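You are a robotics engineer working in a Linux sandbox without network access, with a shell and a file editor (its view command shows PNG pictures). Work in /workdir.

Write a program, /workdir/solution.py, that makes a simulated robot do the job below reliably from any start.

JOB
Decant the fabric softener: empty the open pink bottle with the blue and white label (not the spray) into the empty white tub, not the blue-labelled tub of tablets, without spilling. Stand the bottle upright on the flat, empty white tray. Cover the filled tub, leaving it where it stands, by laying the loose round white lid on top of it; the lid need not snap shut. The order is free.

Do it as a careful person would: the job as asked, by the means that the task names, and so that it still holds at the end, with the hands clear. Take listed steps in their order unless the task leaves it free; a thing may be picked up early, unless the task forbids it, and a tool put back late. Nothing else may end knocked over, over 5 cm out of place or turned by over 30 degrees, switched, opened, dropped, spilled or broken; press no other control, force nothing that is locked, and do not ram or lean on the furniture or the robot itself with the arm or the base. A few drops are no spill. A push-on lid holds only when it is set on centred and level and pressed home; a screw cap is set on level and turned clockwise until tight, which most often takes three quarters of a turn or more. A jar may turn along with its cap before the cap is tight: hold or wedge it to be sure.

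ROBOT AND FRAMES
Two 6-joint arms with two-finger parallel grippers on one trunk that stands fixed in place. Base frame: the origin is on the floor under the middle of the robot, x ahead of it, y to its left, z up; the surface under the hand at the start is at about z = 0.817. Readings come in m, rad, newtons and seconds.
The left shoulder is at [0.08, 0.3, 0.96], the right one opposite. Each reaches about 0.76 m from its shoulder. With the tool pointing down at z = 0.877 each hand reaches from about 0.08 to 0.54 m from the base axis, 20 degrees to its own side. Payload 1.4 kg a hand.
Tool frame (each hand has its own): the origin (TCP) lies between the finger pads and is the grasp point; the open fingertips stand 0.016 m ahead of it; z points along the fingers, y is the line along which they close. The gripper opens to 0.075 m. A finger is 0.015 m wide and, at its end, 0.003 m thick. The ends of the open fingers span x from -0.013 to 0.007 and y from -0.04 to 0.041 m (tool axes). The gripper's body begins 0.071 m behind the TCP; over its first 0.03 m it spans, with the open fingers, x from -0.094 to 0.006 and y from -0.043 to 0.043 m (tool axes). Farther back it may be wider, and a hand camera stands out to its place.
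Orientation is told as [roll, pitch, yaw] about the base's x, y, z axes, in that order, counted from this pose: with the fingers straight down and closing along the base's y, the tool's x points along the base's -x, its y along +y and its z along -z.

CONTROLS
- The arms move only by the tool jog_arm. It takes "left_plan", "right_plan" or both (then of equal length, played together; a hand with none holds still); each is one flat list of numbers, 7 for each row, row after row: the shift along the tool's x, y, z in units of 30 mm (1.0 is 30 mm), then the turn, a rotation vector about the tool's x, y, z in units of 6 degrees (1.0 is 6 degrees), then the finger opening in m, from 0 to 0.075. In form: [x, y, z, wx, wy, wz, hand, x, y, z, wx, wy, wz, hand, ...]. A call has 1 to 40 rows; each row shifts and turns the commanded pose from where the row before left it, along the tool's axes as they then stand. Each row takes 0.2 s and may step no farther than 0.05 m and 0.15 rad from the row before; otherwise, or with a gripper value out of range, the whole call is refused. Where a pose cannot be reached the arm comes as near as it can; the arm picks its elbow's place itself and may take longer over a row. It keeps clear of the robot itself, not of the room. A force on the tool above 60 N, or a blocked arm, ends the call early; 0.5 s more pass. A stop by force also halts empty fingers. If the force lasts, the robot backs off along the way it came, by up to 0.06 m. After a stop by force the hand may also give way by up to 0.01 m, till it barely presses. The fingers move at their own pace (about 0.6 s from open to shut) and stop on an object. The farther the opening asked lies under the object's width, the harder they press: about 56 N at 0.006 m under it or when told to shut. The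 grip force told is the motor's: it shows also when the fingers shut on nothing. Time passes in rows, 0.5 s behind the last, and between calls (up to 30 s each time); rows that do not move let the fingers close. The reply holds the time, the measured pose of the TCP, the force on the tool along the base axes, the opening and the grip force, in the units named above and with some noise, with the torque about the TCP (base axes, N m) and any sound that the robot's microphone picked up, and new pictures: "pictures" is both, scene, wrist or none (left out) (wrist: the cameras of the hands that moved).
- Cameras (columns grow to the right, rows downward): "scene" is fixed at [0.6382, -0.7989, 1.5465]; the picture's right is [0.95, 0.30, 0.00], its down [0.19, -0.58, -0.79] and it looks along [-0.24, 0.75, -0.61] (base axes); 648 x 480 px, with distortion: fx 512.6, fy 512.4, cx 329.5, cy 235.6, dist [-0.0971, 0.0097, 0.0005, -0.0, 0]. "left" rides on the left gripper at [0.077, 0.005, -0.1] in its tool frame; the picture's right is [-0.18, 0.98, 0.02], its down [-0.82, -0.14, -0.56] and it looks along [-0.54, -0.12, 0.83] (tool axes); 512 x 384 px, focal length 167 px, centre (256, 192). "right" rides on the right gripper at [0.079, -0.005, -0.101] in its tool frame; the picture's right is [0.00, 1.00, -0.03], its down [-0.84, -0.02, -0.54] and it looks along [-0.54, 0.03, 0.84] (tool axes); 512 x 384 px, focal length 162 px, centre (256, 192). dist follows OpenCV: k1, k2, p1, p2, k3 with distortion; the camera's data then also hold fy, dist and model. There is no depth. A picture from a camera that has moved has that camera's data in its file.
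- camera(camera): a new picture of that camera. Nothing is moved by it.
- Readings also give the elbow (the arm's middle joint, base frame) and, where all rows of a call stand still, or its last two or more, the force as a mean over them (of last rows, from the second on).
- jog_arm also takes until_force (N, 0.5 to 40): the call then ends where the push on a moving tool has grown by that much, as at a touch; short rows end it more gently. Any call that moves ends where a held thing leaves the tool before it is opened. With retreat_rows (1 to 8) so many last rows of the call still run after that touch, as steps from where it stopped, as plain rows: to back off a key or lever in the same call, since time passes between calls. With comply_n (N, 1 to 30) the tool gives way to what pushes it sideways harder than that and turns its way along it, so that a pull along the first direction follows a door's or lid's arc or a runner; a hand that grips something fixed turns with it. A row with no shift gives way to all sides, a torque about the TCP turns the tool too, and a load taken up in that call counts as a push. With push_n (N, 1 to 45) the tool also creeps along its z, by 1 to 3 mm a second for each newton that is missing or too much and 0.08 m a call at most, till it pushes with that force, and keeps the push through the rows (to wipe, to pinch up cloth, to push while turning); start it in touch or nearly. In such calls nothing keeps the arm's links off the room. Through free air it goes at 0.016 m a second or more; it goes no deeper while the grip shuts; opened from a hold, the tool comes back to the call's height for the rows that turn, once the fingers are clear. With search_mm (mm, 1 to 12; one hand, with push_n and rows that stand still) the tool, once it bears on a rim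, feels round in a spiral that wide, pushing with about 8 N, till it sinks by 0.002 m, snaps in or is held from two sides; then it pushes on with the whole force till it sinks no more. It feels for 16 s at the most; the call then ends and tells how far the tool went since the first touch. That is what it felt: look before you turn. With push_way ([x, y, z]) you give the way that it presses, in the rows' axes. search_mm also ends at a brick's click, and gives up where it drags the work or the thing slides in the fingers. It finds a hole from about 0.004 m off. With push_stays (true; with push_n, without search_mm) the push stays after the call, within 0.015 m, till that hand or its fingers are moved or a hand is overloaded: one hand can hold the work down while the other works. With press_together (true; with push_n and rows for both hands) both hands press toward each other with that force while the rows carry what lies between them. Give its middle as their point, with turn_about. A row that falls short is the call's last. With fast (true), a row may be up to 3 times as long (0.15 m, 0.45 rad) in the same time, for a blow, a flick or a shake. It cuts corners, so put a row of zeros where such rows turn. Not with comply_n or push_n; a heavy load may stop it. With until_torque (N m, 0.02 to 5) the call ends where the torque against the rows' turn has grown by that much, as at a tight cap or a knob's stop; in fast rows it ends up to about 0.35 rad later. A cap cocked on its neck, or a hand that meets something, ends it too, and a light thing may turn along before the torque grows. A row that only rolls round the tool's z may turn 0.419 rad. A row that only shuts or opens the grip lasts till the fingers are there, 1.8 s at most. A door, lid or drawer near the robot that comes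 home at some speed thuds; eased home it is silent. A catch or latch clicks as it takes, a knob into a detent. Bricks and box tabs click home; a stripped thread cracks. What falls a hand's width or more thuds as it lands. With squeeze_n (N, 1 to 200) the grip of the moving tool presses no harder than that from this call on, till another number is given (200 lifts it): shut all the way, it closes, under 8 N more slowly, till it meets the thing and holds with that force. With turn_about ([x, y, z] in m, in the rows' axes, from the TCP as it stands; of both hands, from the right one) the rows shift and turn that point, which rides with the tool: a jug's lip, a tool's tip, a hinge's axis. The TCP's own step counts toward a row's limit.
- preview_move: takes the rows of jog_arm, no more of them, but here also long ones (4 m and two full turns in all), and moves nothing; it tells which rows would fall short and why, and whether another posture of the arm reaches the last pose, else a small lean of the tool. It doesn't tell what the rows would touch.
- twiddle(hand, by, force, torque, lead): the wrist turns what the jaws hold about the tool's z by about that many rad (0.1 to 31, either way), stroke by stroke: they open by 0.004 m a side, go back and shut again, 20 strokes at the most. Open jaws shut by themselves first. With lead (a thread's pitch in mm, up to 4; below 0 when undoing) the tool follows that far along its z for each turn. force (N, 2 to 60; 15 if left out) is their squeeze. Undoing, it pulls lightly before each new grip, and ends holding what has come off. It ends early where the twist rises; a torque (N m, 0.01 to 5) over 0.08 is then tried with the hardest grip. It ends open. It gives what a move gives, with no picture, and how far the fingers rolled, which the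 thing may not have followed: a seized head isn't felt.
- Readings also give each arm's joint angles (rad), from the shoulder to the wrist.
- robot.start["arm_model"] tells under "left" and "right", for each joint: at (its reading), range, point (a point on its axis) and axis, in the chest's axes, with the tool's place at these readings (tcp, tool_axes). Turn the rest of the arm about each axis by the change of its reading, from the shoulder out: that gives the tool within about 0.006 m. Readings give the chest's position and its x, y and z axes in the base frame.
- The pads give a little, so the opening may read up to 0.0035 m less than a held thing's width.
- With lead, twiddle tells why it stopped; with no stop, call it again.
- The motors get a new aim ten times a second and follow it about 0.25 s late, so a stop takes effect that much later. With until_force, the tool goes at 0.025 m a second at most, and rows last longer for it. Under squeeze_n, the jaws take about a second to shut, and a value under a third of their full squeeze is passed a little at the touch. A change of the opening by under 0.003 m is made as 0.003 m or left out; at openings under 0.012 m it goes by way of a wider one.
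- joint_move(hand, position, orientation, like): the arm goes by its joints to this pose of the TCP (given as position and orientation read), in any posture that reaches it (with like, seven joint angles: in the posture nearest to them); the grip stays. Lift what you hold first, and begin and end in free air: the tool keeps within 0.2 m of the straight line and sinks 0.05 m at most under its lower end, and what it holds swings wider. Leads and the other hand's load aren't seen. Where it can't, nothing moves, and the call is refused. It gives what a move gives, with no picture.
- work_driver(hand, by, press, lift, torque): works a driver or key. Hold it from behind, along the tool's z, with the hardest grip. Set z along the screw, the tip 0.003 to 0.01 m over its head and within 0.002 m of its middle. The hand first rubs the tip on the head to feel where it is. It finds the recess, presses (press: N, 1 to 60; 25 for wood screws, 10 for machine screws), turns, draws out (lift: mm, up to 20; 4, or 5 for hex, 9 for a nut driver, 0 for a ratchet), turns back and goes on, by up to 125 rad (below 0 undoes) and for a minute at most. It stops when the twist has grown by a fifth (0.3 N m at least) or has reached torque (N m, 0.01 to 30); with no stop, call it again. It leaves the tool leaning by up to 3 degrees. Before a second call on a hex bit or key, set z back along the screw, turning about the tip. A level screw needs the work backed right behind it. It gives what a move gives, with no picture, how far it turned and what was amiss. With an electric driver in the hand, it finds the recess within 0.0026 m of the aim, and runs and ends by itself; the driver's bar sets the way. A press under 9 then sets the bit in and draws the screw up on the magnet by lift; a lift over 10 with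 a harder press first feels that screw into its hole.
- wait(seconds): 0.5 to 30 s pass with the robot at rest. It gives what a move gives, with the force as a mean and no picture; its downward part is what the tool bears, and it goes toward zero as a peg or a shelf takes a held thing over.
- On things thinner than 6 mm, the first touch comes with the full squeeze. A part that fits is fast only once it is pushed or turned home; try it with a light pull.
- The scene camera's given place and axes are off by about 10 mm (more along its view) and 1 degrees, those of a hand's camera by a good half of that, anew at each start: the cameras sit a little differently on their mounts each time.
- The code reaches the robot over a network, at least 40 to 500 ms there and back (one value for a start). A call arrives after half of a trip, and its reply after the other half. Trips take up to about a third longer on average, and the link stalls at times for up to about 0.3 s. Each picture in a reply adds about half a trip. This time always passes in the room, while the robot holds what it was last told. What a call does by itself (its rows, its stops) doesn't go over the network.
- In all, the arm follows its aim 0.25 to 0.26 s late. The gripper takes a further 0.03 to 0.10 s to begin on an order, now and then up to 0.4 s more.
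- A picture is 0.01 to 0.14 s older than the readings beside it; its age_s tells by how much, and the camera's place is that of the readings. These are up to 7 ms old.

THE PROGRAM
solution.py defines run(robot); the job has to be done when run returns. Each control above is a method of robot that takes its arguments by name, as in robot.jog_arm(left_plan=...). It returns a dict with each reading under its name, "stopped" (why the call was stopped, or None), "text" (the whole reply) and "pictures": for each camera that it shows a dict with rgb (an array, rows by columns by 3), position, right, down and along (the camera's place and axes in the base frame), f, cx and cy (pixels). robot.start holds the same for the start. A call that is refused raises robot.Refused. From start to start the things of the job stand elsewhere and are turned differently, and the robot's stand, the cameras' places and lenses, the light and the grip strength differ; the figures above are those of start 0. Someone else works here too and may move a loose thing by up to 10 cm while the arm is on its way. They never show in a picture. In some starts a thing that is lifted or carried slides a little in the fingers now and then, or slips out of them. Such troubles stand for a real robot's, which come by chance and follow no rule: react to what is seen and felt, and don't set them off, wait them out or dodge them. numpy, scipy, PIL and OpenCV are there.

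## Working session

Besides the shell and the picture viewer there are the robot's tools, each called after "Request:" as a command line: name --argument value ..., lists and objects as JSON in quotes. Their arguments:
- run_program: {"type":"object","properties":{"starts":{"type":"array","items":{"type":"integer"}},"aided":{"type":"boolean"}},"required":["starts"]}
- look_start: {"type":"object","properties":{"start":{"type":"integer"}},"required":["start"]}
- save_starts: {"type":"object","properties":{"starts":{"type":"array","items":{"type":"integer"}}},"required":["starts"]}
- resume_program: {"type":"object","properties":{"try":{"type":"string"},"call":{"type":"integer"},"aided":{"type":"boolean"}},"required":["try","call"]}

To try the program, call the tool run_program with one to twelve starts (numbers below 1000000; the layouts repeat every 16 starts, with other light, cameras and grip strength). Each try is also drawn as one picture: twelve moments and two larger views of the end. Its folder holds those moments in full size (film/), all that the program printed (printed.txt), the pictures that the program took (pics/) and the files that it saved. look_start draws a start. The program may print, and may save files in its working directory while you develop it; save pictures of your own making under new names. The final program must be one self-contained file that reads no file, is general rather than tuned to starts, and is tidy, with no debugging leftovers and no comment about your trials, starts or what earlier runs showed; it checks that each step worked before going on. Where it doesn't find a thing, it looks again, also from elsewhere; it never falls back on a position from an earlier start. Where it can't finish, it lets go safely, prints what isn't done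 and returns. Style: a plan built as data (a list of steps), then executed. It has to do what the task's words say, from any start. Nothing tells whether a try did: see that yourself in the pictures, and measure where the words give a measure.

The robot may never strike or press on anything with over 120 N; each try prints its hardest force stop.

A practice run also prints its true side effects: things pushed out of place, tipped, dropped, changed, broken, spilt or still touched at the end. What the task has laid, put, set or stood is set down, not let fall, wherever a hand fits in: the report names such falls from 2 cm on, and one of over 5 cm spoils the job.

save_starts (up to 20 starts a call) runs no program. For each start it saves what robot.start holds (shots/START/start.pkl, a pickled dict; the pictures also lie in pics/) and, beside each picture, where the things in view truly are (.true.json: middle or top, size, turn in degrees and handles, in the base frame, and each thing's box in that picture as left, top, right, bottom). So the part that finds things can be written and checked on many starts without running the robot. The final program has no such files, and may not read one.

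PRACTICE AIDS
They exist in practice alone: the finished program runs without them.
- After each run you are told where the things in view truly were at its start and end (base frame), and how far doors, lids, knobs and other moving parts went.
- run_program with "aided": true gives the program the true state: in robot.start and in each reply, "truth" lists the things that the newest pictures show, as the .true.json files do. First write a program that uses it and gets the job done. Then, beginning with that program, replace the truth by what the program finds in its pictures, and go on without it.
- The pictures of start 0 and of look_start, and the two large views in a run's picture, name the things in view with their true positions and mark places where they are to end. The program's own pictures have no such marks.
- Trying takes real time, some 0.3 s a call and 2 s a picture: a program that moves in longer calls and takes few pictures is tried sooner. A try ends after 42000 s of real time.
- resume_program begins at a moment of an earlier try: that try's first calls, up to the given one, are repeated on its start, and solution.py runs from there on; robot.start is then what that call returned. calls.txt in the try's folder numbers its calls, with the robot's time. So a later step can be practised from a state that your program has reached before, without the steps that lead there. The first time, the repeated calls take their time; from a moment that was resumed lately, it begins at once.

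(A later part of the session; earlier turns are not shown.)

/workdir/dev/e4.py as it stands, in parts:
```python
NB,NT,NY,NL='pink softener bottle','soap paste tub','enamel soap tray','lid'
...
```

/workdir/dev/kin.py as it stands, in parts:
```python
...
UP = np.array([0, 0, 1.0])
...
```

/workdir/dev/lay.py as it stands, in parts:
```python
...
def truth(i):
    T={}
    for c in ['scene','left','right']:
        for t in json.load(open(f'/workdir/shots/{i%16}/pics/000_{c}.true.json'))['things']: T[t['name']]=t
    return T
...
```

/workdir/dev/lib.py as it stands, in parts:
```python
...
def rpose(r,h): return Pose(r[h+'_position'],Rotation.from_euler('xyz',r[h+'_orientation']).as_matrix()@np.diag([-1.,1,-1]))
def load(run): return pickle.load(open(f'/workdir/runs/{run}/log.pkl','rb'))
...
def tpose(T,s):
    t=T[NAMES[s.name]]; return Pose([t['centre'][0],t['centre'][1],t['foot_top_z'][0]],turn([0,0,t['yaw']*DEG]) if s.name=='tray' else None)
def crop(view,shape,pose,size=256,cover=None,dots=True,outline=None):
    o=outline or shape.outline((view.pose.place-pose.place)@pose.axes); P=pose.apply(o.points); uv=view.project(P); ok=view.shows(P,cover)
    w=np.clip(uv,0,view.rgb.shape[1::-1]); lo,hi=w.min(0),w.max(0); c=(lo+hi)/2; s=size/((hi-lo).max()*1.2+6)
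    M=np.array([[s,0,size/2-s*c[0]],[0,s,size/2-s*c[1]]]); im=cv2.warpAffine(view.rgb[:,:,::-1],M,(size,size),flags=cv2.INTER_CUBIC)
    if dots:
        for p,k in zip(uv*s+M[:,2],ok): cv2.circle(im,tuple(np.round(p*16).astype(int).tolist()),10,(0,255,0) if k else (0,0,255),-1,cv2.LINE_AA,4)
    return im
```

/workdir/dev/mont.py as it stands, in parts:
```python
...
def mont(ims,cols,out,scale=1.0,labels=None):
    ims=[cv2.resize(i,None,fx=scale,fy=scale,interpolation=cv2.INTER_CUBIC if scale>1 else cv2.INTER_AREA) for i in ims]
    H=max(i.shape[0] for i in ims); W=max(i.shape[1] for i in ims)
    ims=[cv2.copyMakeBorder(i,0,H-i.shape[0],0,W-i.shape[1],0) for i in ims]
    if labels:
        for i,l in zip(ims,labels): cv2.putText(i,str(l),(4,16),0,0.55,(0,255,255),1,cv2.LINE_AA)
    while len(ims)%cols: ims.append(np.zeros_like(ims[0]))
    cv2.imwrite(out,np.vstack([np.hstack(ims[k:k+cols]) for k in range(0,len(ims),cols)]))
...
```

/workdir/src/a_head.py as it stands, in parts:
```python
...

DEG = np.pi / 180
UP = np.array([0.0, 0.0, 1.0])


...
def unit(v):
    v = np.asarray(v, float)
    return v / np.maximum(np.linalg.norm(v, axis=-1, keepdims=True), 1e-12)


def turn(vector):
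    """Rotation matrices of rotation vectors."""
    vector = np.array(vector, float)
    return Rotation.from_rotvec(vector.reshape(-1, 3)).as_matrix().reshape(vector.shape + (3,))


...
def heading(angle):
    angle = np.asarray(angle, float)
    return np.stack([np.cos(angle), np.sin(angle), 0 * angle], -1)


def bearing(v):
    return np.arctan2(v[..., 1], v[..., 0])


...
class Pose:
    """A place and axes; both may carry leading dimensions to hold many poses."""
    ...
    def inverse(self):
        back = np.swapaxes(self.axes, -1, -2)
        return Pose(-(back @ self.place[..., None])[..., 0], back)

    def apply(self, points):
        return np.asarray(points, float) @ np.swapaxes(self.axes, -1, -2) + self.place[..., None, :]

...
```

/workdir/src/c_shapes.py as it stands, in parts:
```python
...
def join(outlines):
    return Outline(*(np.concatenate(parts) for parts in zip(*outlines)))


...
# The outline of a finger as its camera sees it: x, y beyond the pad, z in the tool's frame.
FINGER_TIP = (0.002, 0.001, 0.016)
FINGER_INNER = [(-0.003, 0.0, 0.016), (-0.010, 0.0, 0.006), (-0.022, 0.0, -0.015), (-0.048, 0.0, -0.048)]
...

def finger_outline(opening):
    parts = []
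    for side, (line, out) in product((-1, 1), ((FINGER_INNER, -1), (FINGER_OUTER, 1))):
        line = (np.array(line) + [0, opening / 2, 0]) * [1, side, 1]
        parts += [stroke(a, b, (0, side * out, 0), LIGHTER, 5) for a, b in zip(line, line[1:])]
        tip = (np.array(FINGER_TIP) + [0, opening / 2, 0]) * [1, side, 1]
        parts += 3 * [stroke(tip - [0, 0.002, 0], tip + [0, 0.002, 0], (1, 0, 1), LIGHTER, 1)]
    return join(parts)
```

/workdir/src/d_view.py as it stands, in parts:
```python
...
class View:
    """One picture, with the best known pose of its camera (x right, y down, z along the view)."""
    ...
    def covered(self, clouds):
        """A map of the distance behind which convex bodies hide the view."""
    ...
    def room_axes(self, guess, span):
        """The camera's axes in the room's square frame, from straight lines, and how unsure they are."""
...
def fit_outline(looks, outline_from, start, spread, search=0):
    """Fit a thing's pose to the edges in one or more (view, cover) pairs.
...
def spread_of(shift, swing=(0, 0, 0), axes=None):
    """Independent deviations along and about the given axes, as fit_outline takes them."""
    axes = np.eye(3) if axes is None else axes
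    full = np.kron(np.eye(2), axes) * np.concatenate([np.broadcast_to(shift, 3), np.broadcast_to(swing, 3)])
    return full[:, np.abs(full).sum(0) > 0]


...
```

```bash
cd /workdir && cat dev/cal_f.py dev/e2.py dev/e3.py dev/e4.py dev/s1.py dev/mont.py dev/lay.py
```

```text
from lib import *
import lib
S=[1,2,3,4,5,6,7,8,9,10,11,14]; V=[]
def mk(L,h,I):
    p=dict(L[0][2]['pictures'][h]); p['rgb']=np.mean([L[i][2]['pictures'][h]['rgb'] for i in I],0).astype(np.uint8)
    v=View(p); v.pose=rpose(L[0][2],h).inverse()@v.pose; return v,L[I[-1]][2][h+'_opening']
for s in S:
    L=load(f'007_start{s}')
    V.append([mk(L,'left',(0,1,3))]); V.append([mk(L,'right',(0,2,9)),mk(L,'right',(12,13,15))])
for s in range(12,40):
    st=pickle.load(open(f'../shots/{s}/start.pkl','rb'))
    for h in ('left','right'): V.append([mk([(0,0,st)],h,(0,))])
X=(np.array([[6,3,19],[3,1,18],[-4.8, 0.0, 11.0], [-9.4, 0.0, 6.0], [-15.7, 0.0, -2.0], [-22.0, 0.0, -12.0], [-28.7, 0.0, -22.0], [-35.5, 0.0, -32.0],[5,5,18],[2.0, 8.6, 14.5], [3.5, 10.0, 0.0], [4.2, 11.6, -8.0], [4.8, 16.1, -20.0], [5.4, 20.5, -32.0], [5.9, 24.2, -42.0]])-[3.7,0,0])/1000
def setm(x,op):
    X=x.reshape(-1,3); lib.FINGER_TIP=X[0]; lib.FINGER_INNER=X[1:8];lib.FINGER_OUTER=X[8:]; return finger_outline(op)
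x=X.ravel(); sp=spread_of(0.005,0.6*DEG)
o=setm(x,0.0749); P=[fit_outline([(vs[0][0],None)],lambda e:o,Pose([0,0,0]),sp,search=8000).pose for vs in V]
n=len(x); N=n+6*len(V); x0=x.copy()
for it in range(12):
    H=np.zeros((N,N)); g=np.zeros(N); rs=[]
    C=np.eye(n)*0.0012**2+np.kron(np.ones((15,15)),np.eye(3))*0.01**2+np.kron(np.exp(-((X[:,None]-X[None])**2).sum(-1)/0.03**2),np.eye(3))*0.004**2
    Ci=np.linalg.inv(C); H[:n,:n]+=Ci; g[:n]-=Ci@(x-x0); cache={}
    for k,vs in enumerate(V):
        idx=np.r_[np.arange(n),n+6*k+np.arange(6)]; st=np.r_[P[k].place,turn_vector(P[k].axes)]; W=np.linalg.inv(sp@sp.T)
        H[np.ix_(idx[n:],idx[n:])]+=W; g[idx[n:]]-=W@st
        for v,op in vs:
            if op not in cache:
                o=setm(x,op); cache[op]=o,[(setm(x+1e-5*e,op).points-o.points) for e in np.eye(n)]
            o,ds=cache[op]; fo=v.profiles(o,P[k],4,None); off,cl=nearest_edges(fo,4); w=cl/(1+off**2/(4 if it<4 else 0.5))*4*fo.weight; rs.append(np.median(np.abs(off)))
            J=np.column_stack([dot(v.project(P[k].apply(o.points+d))-fo.pixels,fo.normal)/1e-5 for d in ds]+[slopes(v,fo,P[k])])
            H[np.ix_(idx,idx)]+=J.T@(J*w[:,None]); g[idx]+=J.T@(w*off)
    d=np.linalg.solve(H,g); x=x+d[:n]; P=[nudged(p,d[n+6*k:n+6*k+6]) for k,p in enumerate(P)]
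Q=np.array([np.r_[p.place*1000,turn_vector(p.axes)/DEG] for p in P]); print(np.sort(rs)[[0,46,-3,-2,-1]],Q.mean(0),Q.std(0))
print((x.reshape(-1,3)*1000).round(1).tolist())
o=setm(x,0.0749); F=[fit_outline([(vs[0][0],None)],lambda e:o,Pose([0,0,0]),sp,search=8000) for vs in V]
print(np.sort([np.linalg.norm(f.pose.place-p.place)*1000 for f,p in zip(F,P)])[-12:], np.sort([f.support for f in F])[:5])
NB,NT,NY,NL='pink softener bottle','soap paste tub','enamel soap tray','lid'
rad=np.radians
def pourpose(t,top,tilt,beta,gam,phi,h):
    d=np.array([np.cos(beta),np.sin(beta),0])
    Q=rv(np.cross(UP,d)*tilt); R=Q@aim(beta+gam,phi)
    deg=np.degrees(tilt)
    lip=np.array([t[0],t[1],top+np.interp(deg,[0,45,70,90,140],[0.14,0.085,0.055,0.04,0.05])])-d*np.interp(deg,[0,45,90,140],[0.11,0.022,0.018,0.0])
    return lip-Q@(0.015*d+(0.188-h)*UP),R
def run(robot):
    g=Rig(robot)
    try:
        b=np.array(g.T[NB]['centre']); z0=g.T['lid']['foot_top_z'][0]; t=np.array(g.T[NT]['centre']); y=np.array(g.T[NY]['centre'])
        g.jgo('right',np.array([0.25,-0.45,0.95]),aim(rad(-30),rad(80)))
        az=np.arctan2(b[1]-0.3,b[0]-0.06); phi=rad(20); h=0.10
        R=aim(az,phi); G=np.array([b[0],b[1],z0+h])
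        g.jgo('left',G-0.12*R[:,2]+[0,0,0.02],R,tag='pre',pictures='both')
        g.go('left',[(G-0.06*R[:,2],R)],tag='pre2',pictures='wrist')
        g.go('left',[(G+0.005*R[:,2],R)],step=0.008,tag='in',pictures='wrist'); print(g.T[NB])
        g.grip('left',0.0,squeeze_n=30,rest=3,pictures='both'); print(g.T[NB])
        g.go('left',[(G+[0,0,0.06],R)],step=0.01,tag='lift',rest=2,pictures='both'); print(g.T[NB])
        a0=np.arctan2(t[1]-0.3,t[0]-0.06); P=lambda k:pourpose(t,z0+0.097,rad(k),a0+rad(-80),rad(30),phi,h)
        g.go('left',[P(0)],step=0.015,tag='near',pictures='both'); print(g.T[NB])
        prev=0
        for k in [45,60,70,80,85,90,95,100,105,110,115,120,130]:
            r=g.go('left',[P(j) for j in np.arange(prev+2.5,k+0.1,2.5)],tag='tilt%d'%k,rest=2,pictures='both'); print(g.T[NB]); prev=k
            print([l for l in r['text'].split('\n') if not l.startswith(('right','chest','time','left_pos','left_ori','left_el','left j','left_j','left_op'))])
        print(g.T[NT])
        g.go('left',[P(j) for j in range(125,-1,-5)],tag='back',pictures='both'); print(g.T[NB])
        R=aim(np.arctan2(y[1]-0.3,y[0]-0.06),phi); Y=np.array([y[0],y[1],z0+h])
        g.go('left',[(Y+[0,0,0.05],R)],tag='over',pictures='both'); print(g.T[NB])
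        for dz in (0.02,0.015,0.01,0.005,0,-0.005):
            g.go('left',[(Y+[0,0,dz],R)],step=0.005,rest=2,tag='down',pictures='wrist'); print(g.T[NB])
        g.grip('left',0.075,pictures='wrist');print(g.T[NB])
        g.go('left',[(Y-0.08*R[:,2],R)],step=0.01,tag='out',pictures='both'); print(g.T[NB])
    finally: g.save()
NB,NT,NY,NL='pink softener bottle','soap paste tub','enamel soap tray','lid'
rad=np.radians
def run(robot):
    g=Rig(robot); h='right'
    try:
        l=np.array(g.T[NL]['centre']); z0=g.T['lid']['foot_top_z'][0]; t=np.array(g.T[NT]['centre'])
        R=aim(rad(30),rad(12),rad(90)); G=l+[-0.065,0,0]
        g.jgo('left',np.array([0.46,0.10,0.95]),aim(rad(-70),rad(25),rad(0)))
        g.open[h]=0.04
        g.jgo(h,G+[-0.05,0,0.06],aim(rad(20),rad(30),rad(90)),tag='pre')
        g.jgo(h,G+[-0.035,0,0],R,tag='pre2',pictures='both')
        g.go(h,[(G,R)],step=0.005,tag='in',pictures='both')
        g.grip(h,0.025,tag='part',pictures='wrist')
        g.grip(h,0.0,squeeze_n=20,rest=2,tag='shut',pictures='both')
        g.go(h,[(G+[0,0,0.03],R)],step=0.005,tag='lift',pictures='both')
        g.go(h,[(G+[0,0,0.16],R)],step=0.02,tag='lift',pictures='both')
        R2=aim(rad(45),rad(5),rad(90))
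        p,Rm=pose_of(g.last,h); rel=Rm.T@(np.array(g.T[NL]['centre'])-p); print('rel',rel)
        C=np.array([t[0],t[1],z0+0.097]); P=C-R2@rel
        g.go(h,[(P+[0,0,0.04],R2)],step=0.02,tag='over',pictures='both')
        for dz in (0.025,0.018,0.012,0.008,0.004,0.0,-0.004):
            P[:2]+=0.7*(C-np.array(g.T[NL]['centre']))[:2]
            g.go(h,[(P+[0,0,dz],R2)],step=0.005,rest=2,tag='down',pictures='wrist')
        g.call('camera',camera='left')
        for o in (0.012,0.016):
            g.grip(h,o,tag='open',pictures='both'); g.call('camera',camera='left')
        P=g.cmd[h][0]; a=np.array([np.cos(rad(45)),np.sin(rad(45)),0])
        for d in (0.005,0.01,0.015,0.02,0.03,0.05):
            g.go(h,[(P-a*d,R2)],step=0.005,tag='out',pictures='wrist')
        g.call('camera',camera='left')
    finally: g.save()
NB,NT,NY,NL='pink softener bottle','soap paste tub','enamel soap tray','lid'
rad=np.radians
def run(robot):
    import io,contextlib
    g=Rig(robot)
    def feas(h,f,p0,m=0.08):
        for pitch in range(p0,90):
            p,R=f(rad(pitch))
            if margin(ik(h,p,R))>m: return p,R
        for pitch in range(p0,0,-1):
            p,R=f(rad(pitch))
            if margin(ik(h,p,R))>m: return p,R
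    try:
      with contextlib.redirect_stdout(io.StringIO()):
        C=lambda n:np.array(g.T[n]['centre']); z0=g.T['lid']['foot_top_z'][0]
        park=lambda h,**k:g.jgo(h,np.array([0.26,0.36*SIDE[h],0.98]),aim(rad(17)*SIDE[h],rad(85)),tag='park',**k)
        surv=lambda h,**k:g.jgo(h,np.array([0.45,0.20*SIDE[h],1.065]),aim(rad(-14)*SIDE[h],rad(63)),tag='survey',**k)
        park('left',pictures='wrist'); park('right',pictures='both')
        h='left'; surv(h,pictures='wrist')
        g.jgo(h,np.array([0.40,0.25,1.0]),aim(rad(-10),rad(45)))
        for back in (0.11,0.065):
            b=C(NB); az=np.arctan2(b[1]-0.3,b[0]-0.06)
            g.jgo(h,*feas(h,lambda ph:(np.array([b[0],b[1],z0+0.1])-back*aim(az,ph)[:,2],aim(az,ph)),18),tag='bottle',pictures='both')
        g.jgo(h,np.array([0.36,0.2,1.0]),aim(rad(-18),rad(45))); park(h)
        h='right'; surv(h,pictures='wrist')
        g.jgo(h,np.array([0.40,-0.3,1.0]),aim(0,rad(70)))
        g.jgo(h,C(NL)+[-0.01,0,0.12],aim(0,rad(70)),tag='lidtop',pictures='both')
        g.open[h]=0.04; G=C(NL)+[-0.065,0,0]
        g.jgo(h,G+[-0.05,0,0.06],aim(rad(20),rad(30),rad(90)),tag='lidnear',pictures='wrist'); G=C(NL)+[-0.065,0,0]
        g.jgo(h,*feas(h,lambda ph:(G+[-0.03,0,0],aim(rad(28)+np.arctan2(G[1]+0.3,G[0])*0.7,ph,rad(90))),10),tag='lidpre',pictures='both')
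        g.go(h,[(g.cmd[h][0]+[0,0,0.16],g.cmd[h][1])])
        t=C(NT); az=np.arctan2(t[1]+0.3,t[0]-0.06)+0.3
        g.go(h,[(np.array([t[0],t[1],z0+0.15])-0.063*aim(az-0.5,0)[:,2],aim(az,rad(10),rad(90)))],tag='tub',pictures='both')
    finally: g.save()
    for l in g.log:
        if 'reach' in l[2]['text'] or l[2]['stopped']: print(l[0],l[2]['stopped'],[x for x in l[2]['text'].split('\n') if 'reach' in x])
from kin import *
from lay import *
rad=np.radians
np.set_printoptions(precision=2,suppress=True,linewidth=200)
def pourpose(mouth,tilt,beta,gam,phi,h):
    d=np.array([np.cos(beta),np.sin(beta),0])
    R=rv(np.cross(UP,d)*tilt)@aim(beta+gam,phi)
    u=R@[-np.cos(phi),0,-np.sin(phi)]
    return mouth-(0.188-h)*u,R
for i in [0,1,2,5,9,10,14]:
    T=truth(i); t=np.array(T[NT]['centre']); top=T[NT]['foot_top_z'][1]
    a0=np.arctan2(t[1]-0.3,t[0]-0.06)
    for phi in (15,25):
      for tilt in (110,125,140):
        res=[]
        for b in range(-180,180,10):
            for g in range(-180,180,10):
                p,R=pourpose(np.array([t[0],t[1],top+0.045]),rad(tilt),a0+rad(b),rad(g),rad(phi),0.1)
                q=ik('left',p,R); m=margin(q)
                if m>0.03: res.append((min(m,q[2]-BEND),b,g,q))
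        res.sort(key=lambda x:-x[0])
        print(i,phi,tilt,len(res),[(round(float(r[0]),2),r[1],r[2],r[3]) for r in res if r[1]<0][:1])
import cv2,numpy as np,sys,pickle
def mont(ims,cols,out,scale=1.0,labels=None):
    ims=[cv2.resize(i,None,fx=scale,fy=scale,interpolation=cv2.INTER_CUBIC if scale>1 else cv2.INTER_AREA) for i in ims]
    H=max(i.shape[0] for i in ims); W=max(i.shape[1] for i in ims)
    ims=[cv2.copyMakeBorder(i,0,H-i.shape[0],0,W-i.shape[1],0) for i in ims]
    if labels:
        for i,l in zip(ims,labels): cv2.putText(i,str(l),(4,16),0,0.55,(0,255,255),1,cv2.LINE_AA)
    while len(ims)%cols: ims.append(np.zeros_like(ims[0]))
    cv2.imwrite(out,np.vstack([np.hstack(ims[k:k+cols]) for k in range(0,len(ims),cols)]))
if __name__=='__main__':
    run,cols,scale=sys.argv[1],int(sys.argv[2]),float(sys.argv[3])
    L=pickle.load(open(run+'/log.pkl','rb'))
    ims=[L[int(a[:-1])][2]['pictures'][{'s':'scene','l':'left','r':'right'}[a[-1]]]['rgb'][:,:,::-1] for a in sys.argv[4:]]
    mont(ims,cols,'/workdir/v/m.png',scale,[a+' '+str(L[int(a[:-1])][0]) for a in sys.argv[4:]])
import json,numpy as np
def truth(i):
    T={}
    for c in ['scene','left','right']:
        for t in json.load(open(f'/workdir/shots/{i%16}/pics/000_{c}.true.json'))['things']: T[t['name']]=t
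    return T
NB,NT,NY,NL='pink softener bottle','soap paste tub','enamel soap tray','lid'
```

View /workdir/start0/pics/000_scene.png

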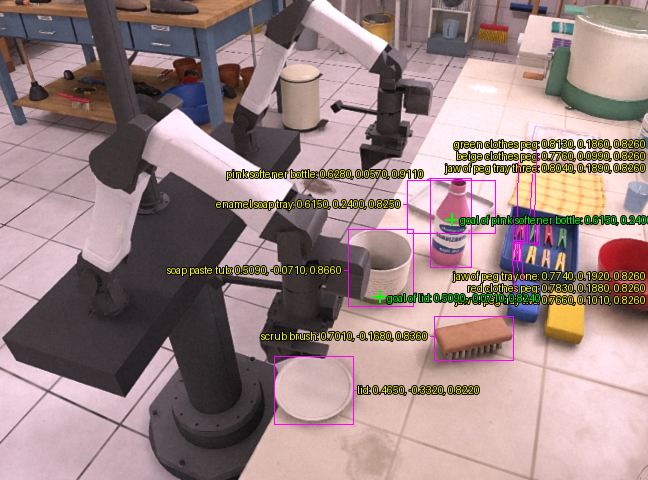

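```bash
cd /workdir && python3 - <<'E'
import re
s=open('src/c_shapes.py').read()
a=s.index('FINGER_TIP ='); b=s.index('def finger_outline')
s=s[:a]+'''FINGER_TIP = MM * np.array((5.8, 0.7, 15.2))
FINGER_INNER = MM * np.array([(3.2, 0.3, 16.3), (-5.2, 0.1, 15.9), (-10.2, 0.1, 10.4), (-17.5, 0.1, 1.7),
                              (-26.4, 0.7, -8.3), (-35.2, 1.3, -17.9), (-43.4, 1.9, -26.7)])
FINGER_OUTER = MM * np.array([(5.8, 2.2, 15.5), (5.7, 3.0, 13.0), (5.8, 5.7, -2.4), (6.0, 7.3, -11.7),
                              (6.2, 11.9, -23.6), (6.3, 16.5, -34.7), (6.4, 20.2, -43.8)])


'''+s[b:]
s=s.replace('(np.array(line) +','(line +').replace('(np.array(FINGER_TIP) +','(FINGER_TIP +')
open('src/c_shapes.py','w').write(s)
s=open('src/a_head.py').read()
s=s.replace('DEG = np.pi / 180\n','DEG = np.pi / 180\nMM = 0.001\n')
open('src/a_head.py','w').write(s)
E
python3 dev/mont.py runs/007_start5 3 0.9 2s 3l 9r 5l 6l 11r 12r 13r 15r; cat runs/007_start5/printed.txt | head -20; ls runs/007_start5
```

```text
calls.txt
film
film.png
log.pkl
pics
printed.txt
solution.py
```

View /workdir/v/m.png

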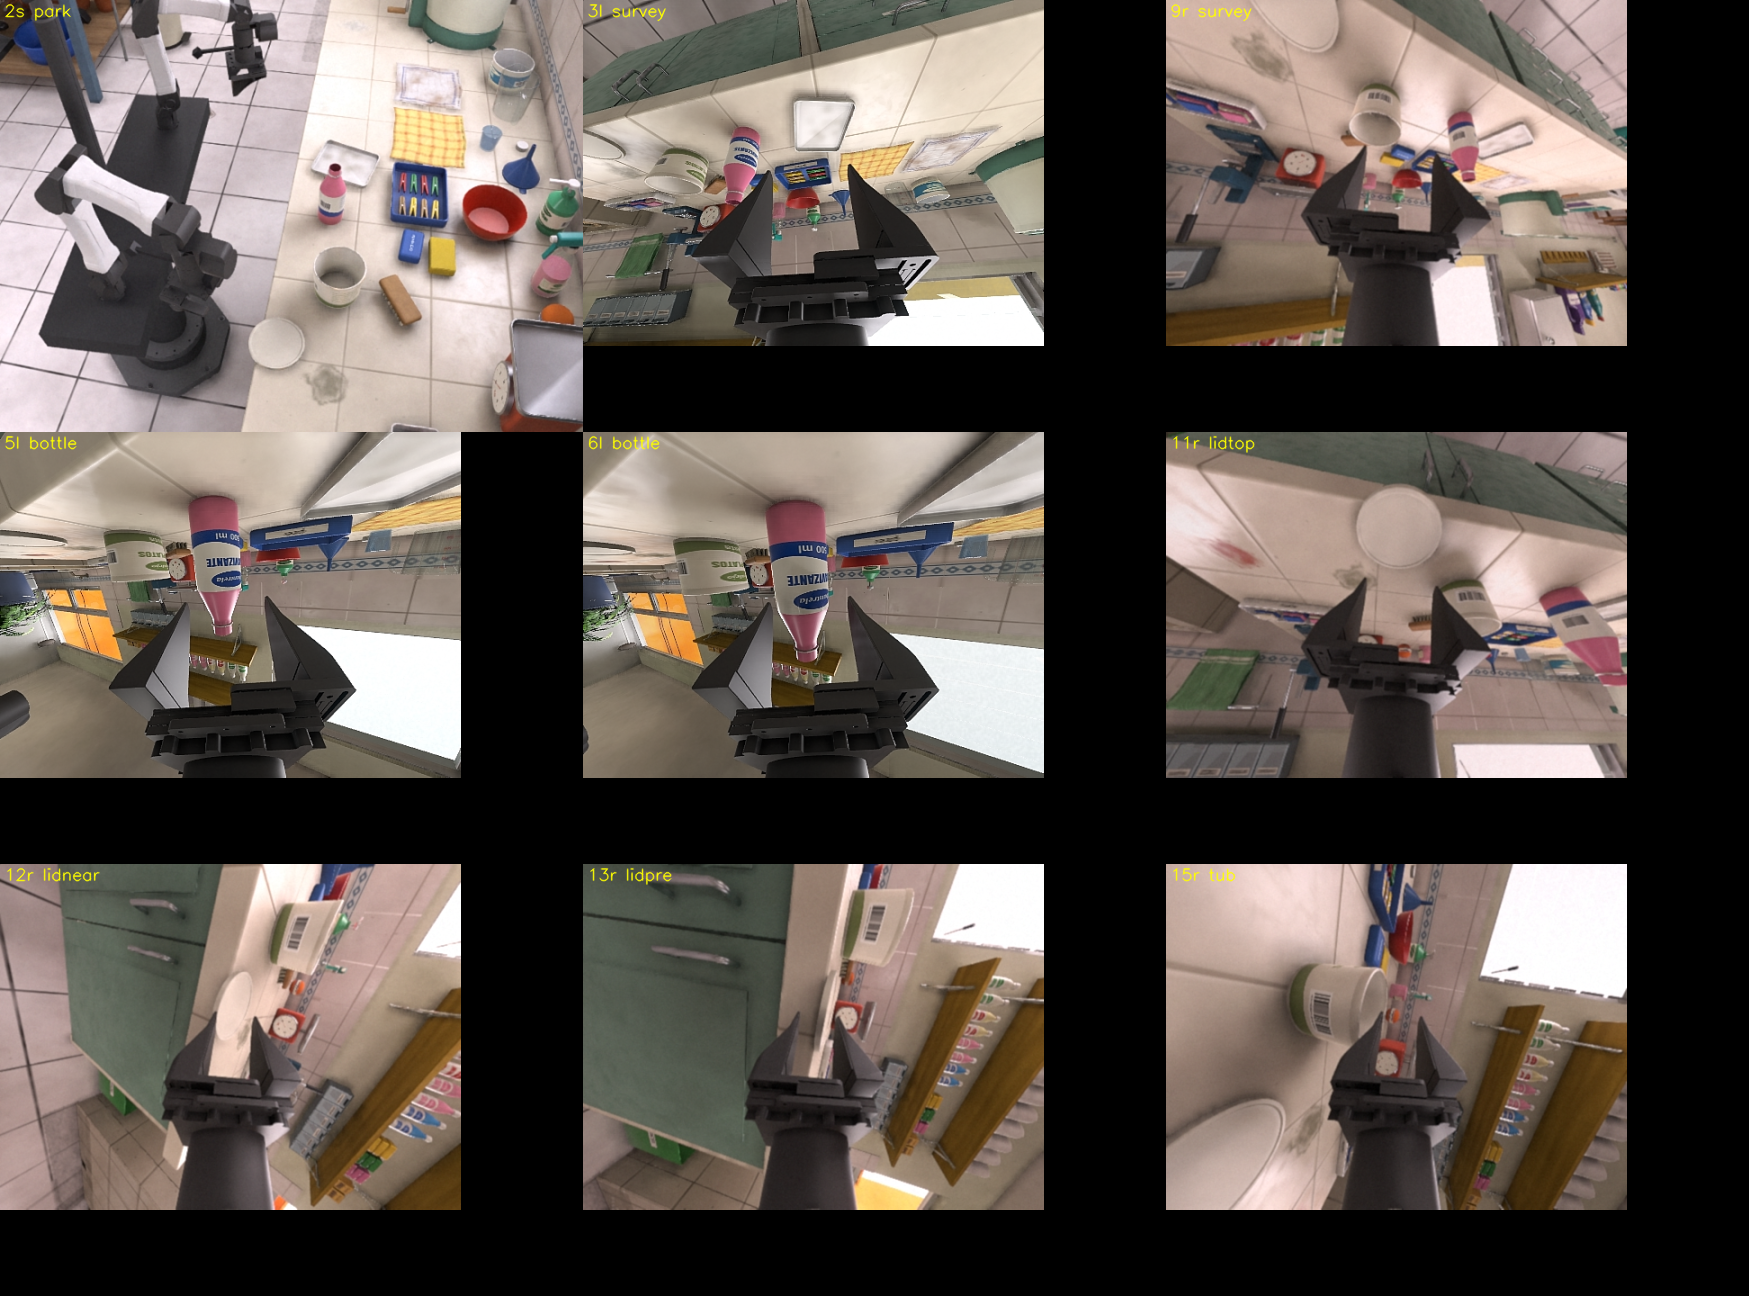

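```bash
cd /workdir && python3 - <<'E'
import pickle
for r in ('004_start0','005_start0'):
    L=pickle.load(open(f'runs/{r}/log.pkl','rb'))
    print([(i,l[0],''.join(k[0] for k in l[2]['pictures'])) for i,l in enumerate(L)])
print(L[6][2]['text'])
E
python3 dev/mont.py runs/004_start0 3 0.9 6l 6s 7l 13l 13s 20s
```

```text
[(0, 'start', 'srl'), (1, 'jog_arm', ''), (2, 'pre', 'sl'), (3, 'pre2', 'l'), (4, 'in', 'l'), (5, 'jog_arm', 'sl'), (6, 'lift', 'sl'), (7, 'near', 'sl'), (8, 'tilt45', 'sl'), (9, 'tilt60', 'sl'), (10, 'tilt70', 'sl'), (11, 'tilt80', 'sl'), (12, 'tilt85', 'sl'), (13, 'tilt90', 'sl'), (14, 'tilt95', 'sl'), (15, 'tilt100', 'sl'), (16, 'tilt105', 'sl'), (17, 'tilt110', 'sl'), (18, 'tilt115', 'sl'), (19, 'tilt120', 'sl'), (20, 'tilt130', 'sl'), (21, 'back', 'sl'), (22, 'over', 'sl'), (23, 'down', 'l'), (24, 'down', 'l'), (25, 'down', 'l'), (26, 'down', 'l'), (27, 'down', 'l'), (28, 'down', 'l'), (29, 'jog_arm', 'l'), (30, 'out', 'sl')]
[(0, 'start', 'srl'), (1, 'jog_arm', ''), (2, 'pre', ''), (3, 'pre2', 'sr'), (4, 'in', 'sr'), (5, 'part', 'r'), (6, 'shut', 'sr'), (7, 'lift', 'sr'), (8, 'lift', 'sr'), (9, 'over', 'sr'), (10, 'down', 'r'), (11, 'down', 'r'), (12, 'down', 'r'), (13, 'down', 'r'), (14, 'down', 'r'), (15, 'down', 'r'), (16, 'down', 'r'), (17, 'camera', 'l'), (18, 'open', 'sr'), (19, 'camera', 'l'), (20, 'open', 'sr'), (21, 'camera', 'l'), (22, 'out', 'r'), (23, 'out', 'r'), (24, 'out', 'r'), (25, 'out', 'r'), (26, 'out', 'r'), (27, 'out', 'r'), (28, 'camera', 'l')]
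time: 17.5
left_position: [0.4611, 0.1027, 0.9472]
left_orientation: [-0.021, -1.124, -1.19]
left_ft_force: [2.4, 0.4, 0.1]
left_mean force: [2.89, 0.14, -0.36]
left_moment: [0.02, 0.06, 0.04]
left_opening: 0.0749
left_grip_force: 0.1
left_joint angles: [0.206, 0.234, 0.0, 2.025, 0.044, 0.702, -0.59]
left_elbow: [0.139, 0.2829, 1.2168]
right_position: [0.4025, -0.3321, 0.8314]
right_orientation: [1.395, -0.02, -1.031]
right_ft_force: [0.4, 0.4, 2.8]
right_mean force: [-0.43, -0.1, 2.69]
right_moment: [0.26, -0.18, -0.07]
right_opening: 0.0105
right_grip_force: 21.0
right_joint angles: [-0.6, 0.81, 0.0, 2.602, -1.443, 0.466, 1.19]
right_elbow: [0.2341, -0.4189, 1.1419]
right joints allow a turn about the tool's z of: [0.698, -1.92]
chest position: [-0.0001, 0.0, 0.96]
chest axes: [[1.0, 0.0, 0.0001], [0.0, 1.0, 0.0], [-0.0001, 0.0, 1.0]]
```

View /workdir/v/m.png

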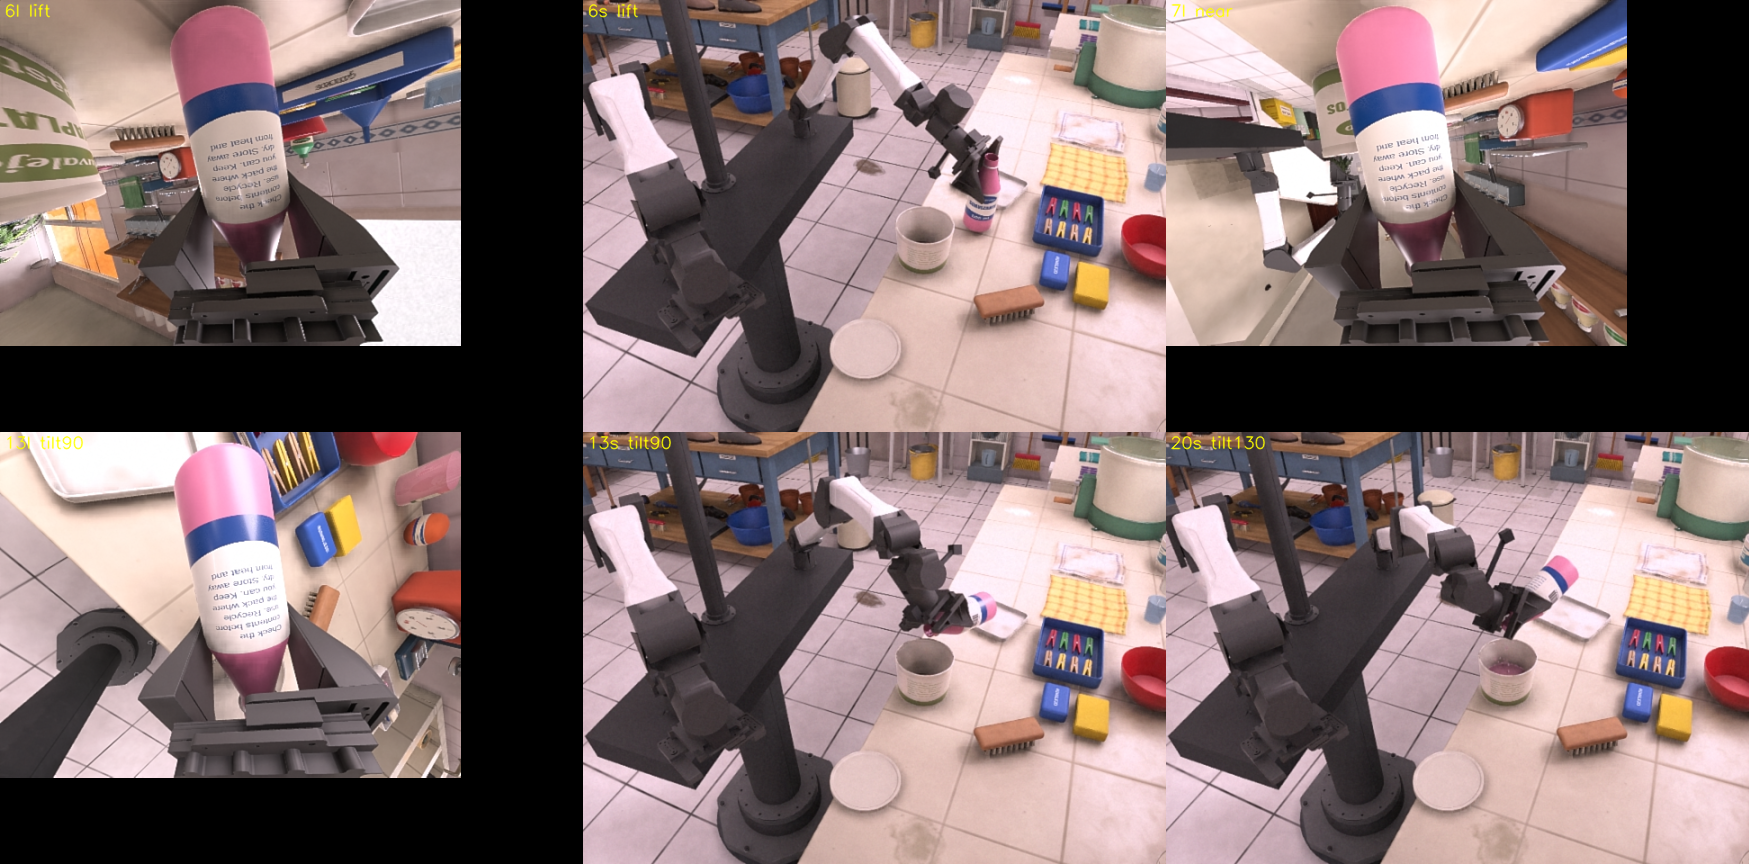

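```bash
cd /workdir && cat > src/b_arm.py <<'E'
# ---------------------------------------------------------------- the arm's build

UPPER_ARM, FOREARM, WRIST_LINK, HAND_LENGTH, HAND_OFFSET, ELBOW_BEND = 0.264, 0.2522, 0.074, 0.1663, 0.044, 0.2403
JOINT_LOW = np.array([-2.58, -1.53, 0.42, -1.535, 0.22, -2.059])
JOINT_HIGH = np.array([3.01, 2.05, 3.05, 1.535, 2.92, 2.059])
WIDE_OPEN = 0.075


def arm_root(side):
    return np.array([0.06, 0.3 * side, 0.96])


def solve_joints(side, tool):
    """The six joint angles that give a tool pose; out of reach, the elbow passes its limit."""
    x, z = tool.axes[..., 0], tool.axes[..., 2]
    wrist = tool.place - HAND_LENGTH * z - HAND_OFFSET * x - arm_root(side)
    azimuth = bearing(wrist)
    out = heading(azimuth)
    droop = np.arctan2(dot(z, out), z[..., 2]) % (2 * np.pi)
    veer = np.arcsin(np.clip(dot(z, heading(azimuth + np.pi / 2)), -1, 1))
    a, b = dot(wrist, out) - 0.02 - WRIST_LINK * np.sin(droop), wrist[..., 2] - WRIST_LINK * np.cos(droop)
    cosine = (a * a + b * b - UPPER_ARM ** 2 - FOREARM ** 2) / (2 * UPPER_ARM * FOREARM)
    fold = np.arccos(np.clip(cosine, -1, 1))
    shoulder = np.arctan2(a, b) - np.arctan2(FOREARM * np.sin(fold), UPPER_ARM + FOREARM * np.cos(fold))
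    elbow = fold + ELBOW_BEND - np.maximum(cosine - 1, 0)
    unrolled = np.cos(droop)[..., None] * out - np.sin(droop)[..., None] * UP
    roll = np.arctan2(dot(np.cross(unrolled, x), z), dot(unrolled, x))
    return np.stack([-side * azimuth, shoulder, elbow, droop - shoulder - elbow,
                     np.pi / 2 + side * veer, -side * roll], -1)


def joint_room(joints):
    """How far the joint nearest to its limit is from it."""
    return np.minimum(joints - JOINT_LOW, JOINT_HIGH - joints).min(-1)


def arm_chain(side, joints):
    """The places of shoulder, elbow, forearm root and both wrist joints, and the tool's pose."""
    swing, shoulder, elbow, bend, veer, roll = np.moveaxis(np.asarray(joints, float), -1, 0)[..., None]
    out, sideways = heading(-side * swing[..., 0]), heading(np.pi / 2 - side * swing[..., 0])

    def along(angle):
        return np.sin(angle) * out + np.cos(angle) * UP

    droop, veer = shoulder + elbow + bend, side * (veer - np.pi / 2)
    first = arm_root(side) + 0.02 * out
    second = first + UPPER_ARM * along(shoulder)
    third = second + FOREARM * along(shoulder + elbow - ELBOW_BEND)
    wrist = third + WRIST_LINK * along(droop)
    z = np.cos(veer) * along(droop) + np.sin(veer) * sideways
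    x = (turn(-side * roll * z) @ along(droop + np.pi / 2)[..., None])[..., 0]
    tool = Pose(wrist + HAND_LENGTH * z + HAND_OFFSET * x, np.stack([x, np.cross(z, x), z], -1))
    return (first, second, third - 0.245 * along(shoulder + elbow), third, wrist), tool


def box(*spans):
    return np.array(list(product(*spans)), float)


BALL = unit(np.delete(box(*3 * [(-1, 0, 1)]), 13, 0))


def rod(a, b, radius):
    return np.concatenate([np.add(a, radius * BALL), np.add(b, radius * BALL)])


def arm_parts(side, joints):
    """Convex clouds of points round the arm's links."""
    chain = arm_chain(side, joints)[0]
    return [rod(a, b, 0.045) for a, b in zip(chain, chain[1:])]


def hand_parts(opening):
    """Convex clouds of points, in the tool's frame: two fingers, body, motor, camera."""
    finger = np.concatenate([box((-0.005, 0.006), (0, 0.003), (0.016,)), box((-0.025, 0.006), (0, 0.008), (-0.01,)),
                             box((-0.075, 0.006), (0,), (-0.062,)), box((-0.02, 0.006), (0.027,), (-0.06,))])
    fingers = [(finger + [0, opening / 2, 0]) * [1, side, 1] for side in (-1, 1)]
    return fingers + [box((-0.094, 0.006), (-0.043, 0.043), (-0.095, -0.066)),
                      rod((-0.044, 0, -0.11), (-0.044, 0, -0.18), 0.034),
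                      rod((0.088, 0, -0.115), (0.02, 0, -0.15), 0.018)]


def skin(parts):
    """Points spread through convex clouds, for telling how near they come to something."""
    return np.concatenate([np.concatenate([part, (part[:, None] + part[::3]).reshape(-1, 3) / 2]) for part in parts])


E
cat > dev/t1.py <<'E'
from lib import *
ims=[]
for run,i,c in [('004_start0',6,'scene'),('004_start0',20,'scene'),('007_start5',13,'scene'),('007_start5',3,'left'),('007_start5',9,'right'),('007_start5',12,'right')]:
    r=load(run)[i][2]; v=View(r['pictures'][c]); im=v.rgb[:,:,::-1].copy()
    for h,s in (('left',1),('right',-1)):
        q=np.delete(r[h+'_joint angles'],2); t=rpose(r,h); print(np.abs(solve_joints(s,t)-q).max().round(4),np.abs(arm_chain(s,q)[1].place-t.place).max().round(4))
        cl=[t.apply(p) for p in hand_parts(r[h+'_opening'])]
        cl=cl[:4] if c==h else cl+arm_parts(s,q)
        m=np.isfinite(v.covered(cl)).astype(np.uint8)
        cv2.drawContours(im,cv2.findContours(m,cv2.RETR_LIST,cv2.CHAIN_APPROX_NONE)[0],-1,(0,255,0),1)
    ims.append(im)
mont(ims,3,'/workdir/v/m.png',0.9)
E
cd dev && python3 t1.py
```

```text
0.0022 0.0002
0.0007 0.0001
0.0011 0.0007
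0.0007 0.0001
0.0021 0.0003
0.002 0.0004
0.0022 0.0006
0.0018 0.0004
0.0021 0.0003
0.0027 0.0006
0.0021 0.0003
0.0013 0.0004
```

View /workdir/v/m.png

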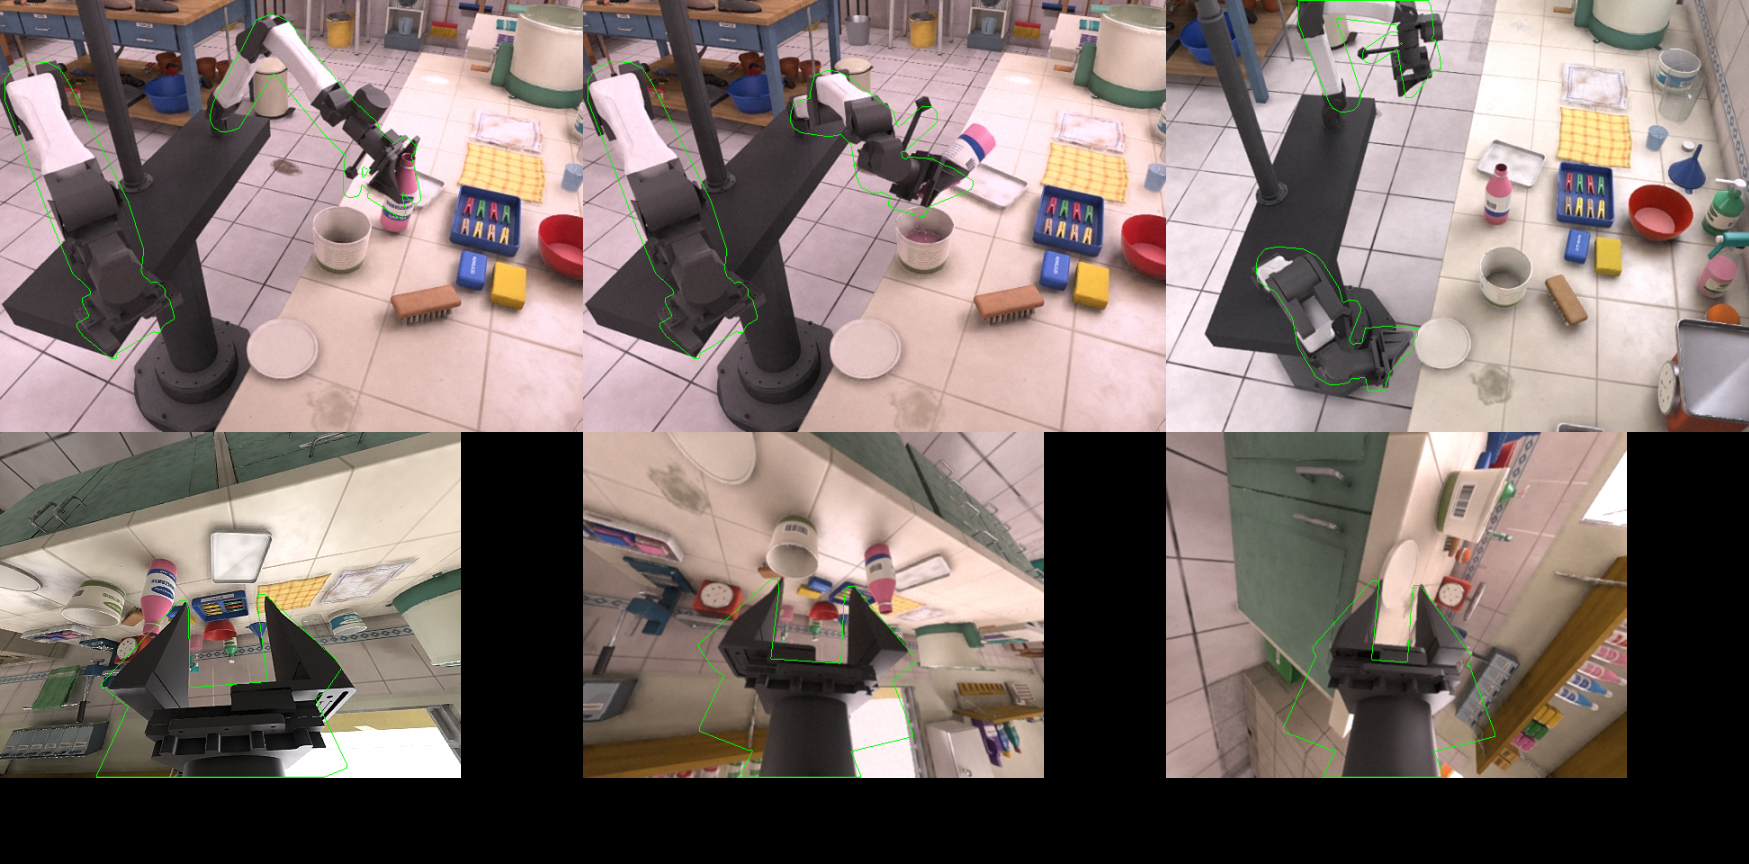

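```bash
cd /workdir/dev && cat > mkviews.py <<'E'
from lib import *
out={}
for s in [1,2,3,4,5,6,7,8,9,10,11,14]:
    L=load(f'007_start{s}'); T=truth(s); psi=(T[NL]['yaw']%360-180)*DEG; mount={}
    for h,I in (('left',(0,1,3)),('right',(0,2,9))):
        p=dict(L[0][2]['pictures'][h]); p['rgb']=np.mean([L[i][2]['pictures'][h]['rgb'] for i in I],0)
        v=View(p); v.pose=rpose(L[0][2],h).inverse()@v.pose; o=finger_outline(0.0749)
        f=fit_outline([(v,None)],lambda e:o,Pose([0,0,0]),spread_of(0.005,0.6*DEG),search=8000); mount[h]=f.pose.inverse()@v.pose
    for i,l in enumerate(L):
        r=l[2]
        for t in r.get('truth') or []: T={**T,t['name']:t}
        for c,p in r['pictures'].items():
            if c=='scene' and i!=2: continue
            v=View(p); cl=[]
            if c!='scene': t=rpose(r,c); v.pose=t@mount[c]
            for h,sd in (('left',1),('right',-1)):
                k=[rpose(r,h).apply(x) for x in hand_parts(r[h+'_opening'])]
                cl+=k[:4] if c==h else k+arm_parts(sd,np.delete(r[h+'_joint angles'],2))
            v.cover=v.covered(cl); Z=turn([0,0,psi])
            A,u=v.room_axes(Z.T@v.pose.axes,9*DEG if c!='scene' else 3*DEG); A=Z@A
            v.pose=Pose(v.pose.place,A) if c=='scene' else Pose(t.place,A@mount[c].axes.T)@mount[c]
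            out[s,i,c]=dict(pic=p,place=v.pose.place,axes=v.pose.axes,cover=v.cover.astype(np.float16),T=T,psi=psi)
pickle.dump(out,open('/workdir/v/views.pkl','wb'))
E
time python3 mkviews.py
cat >> lib.py <<'E'
def views():
    D=pickle.load(open('/workdir/v/views.pkl','rb')); out={}
    for k,d in D.items():
        v=View(d['pic']); v.pose=Pose(d['place'],d['axes']); v.cover=d['cover'].astype(np.float32); v.T=d['T']; v.psi=d['psi']; out[k]=v
    return out
S12=[1,2,3,4,5,6,7,8,9,10,11,14]
E
cat > t2.py <<'E'
from lib import *
V=views(); ims=[]
for sh,ks in ((BOTTLE,[(1,6,'left'),(3,3,'left'),(7,5,'left')]),(TUB,[(1,15,'right'),(7,9,'right'),(3,6,'left')]),(LID,[(1,11,'right'),(3,12,'right'),(7,13,'right')]),(TRAY,[(1,3,'left'),(3,3,'left'),(7,0,'left')])):
    for k in ks:
        v=V[k]; f=fit_outline([(v,None)],sh.outline,tpose(v.T,sh),spread_of(0.005),search=500); print(sh.name,k,(f.pose.place-tpose(v.T,sh).place)*1000,round(f.support,2))
        ims.append(crop(v,sh,f.pose,400))
mont(ims,4,'/workdir/v/m.png')
E
python3 t2.py
```

```text
bottle (1, 6, 'left') [-5.67  0.33  8.54] 0.52
bottle (3, 3, 'left') [ 0.7   2.31 -4.33] 0.68
bottle (7, 5, 'left') [  4.23   1.63 -12.49] 0.61
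tub (1, 15, 'right') [-8.79  2.57 21.24] 0.79
tub (7, 9, 'right') [4.11 5.66 1.06] 0.82
tub (3, 6, 'left') [ 6.65 -1.79 -1.05] 0.64
lid (1, 11, 'right') [4.96 2.64 0.59] 0.78
lid (3, 12, 'right') [ 8.18 -1.81  0.76] 0.69
lid (7, 13, 'right') [-1.57 -5.45  6.63] 0.81
tray (1, 3, 'left') [ 3.09 -1.13  1.1 ] 0.98
tray (3, 3, 'left') [ 2.44 -0.42 -4.6 ] 0.92
tray (7, 0, 'left') [ 1.19  2.12 -2.52] 0.97
real	0m9.949s
user	0m17.254s
sys	0m1.328s
```

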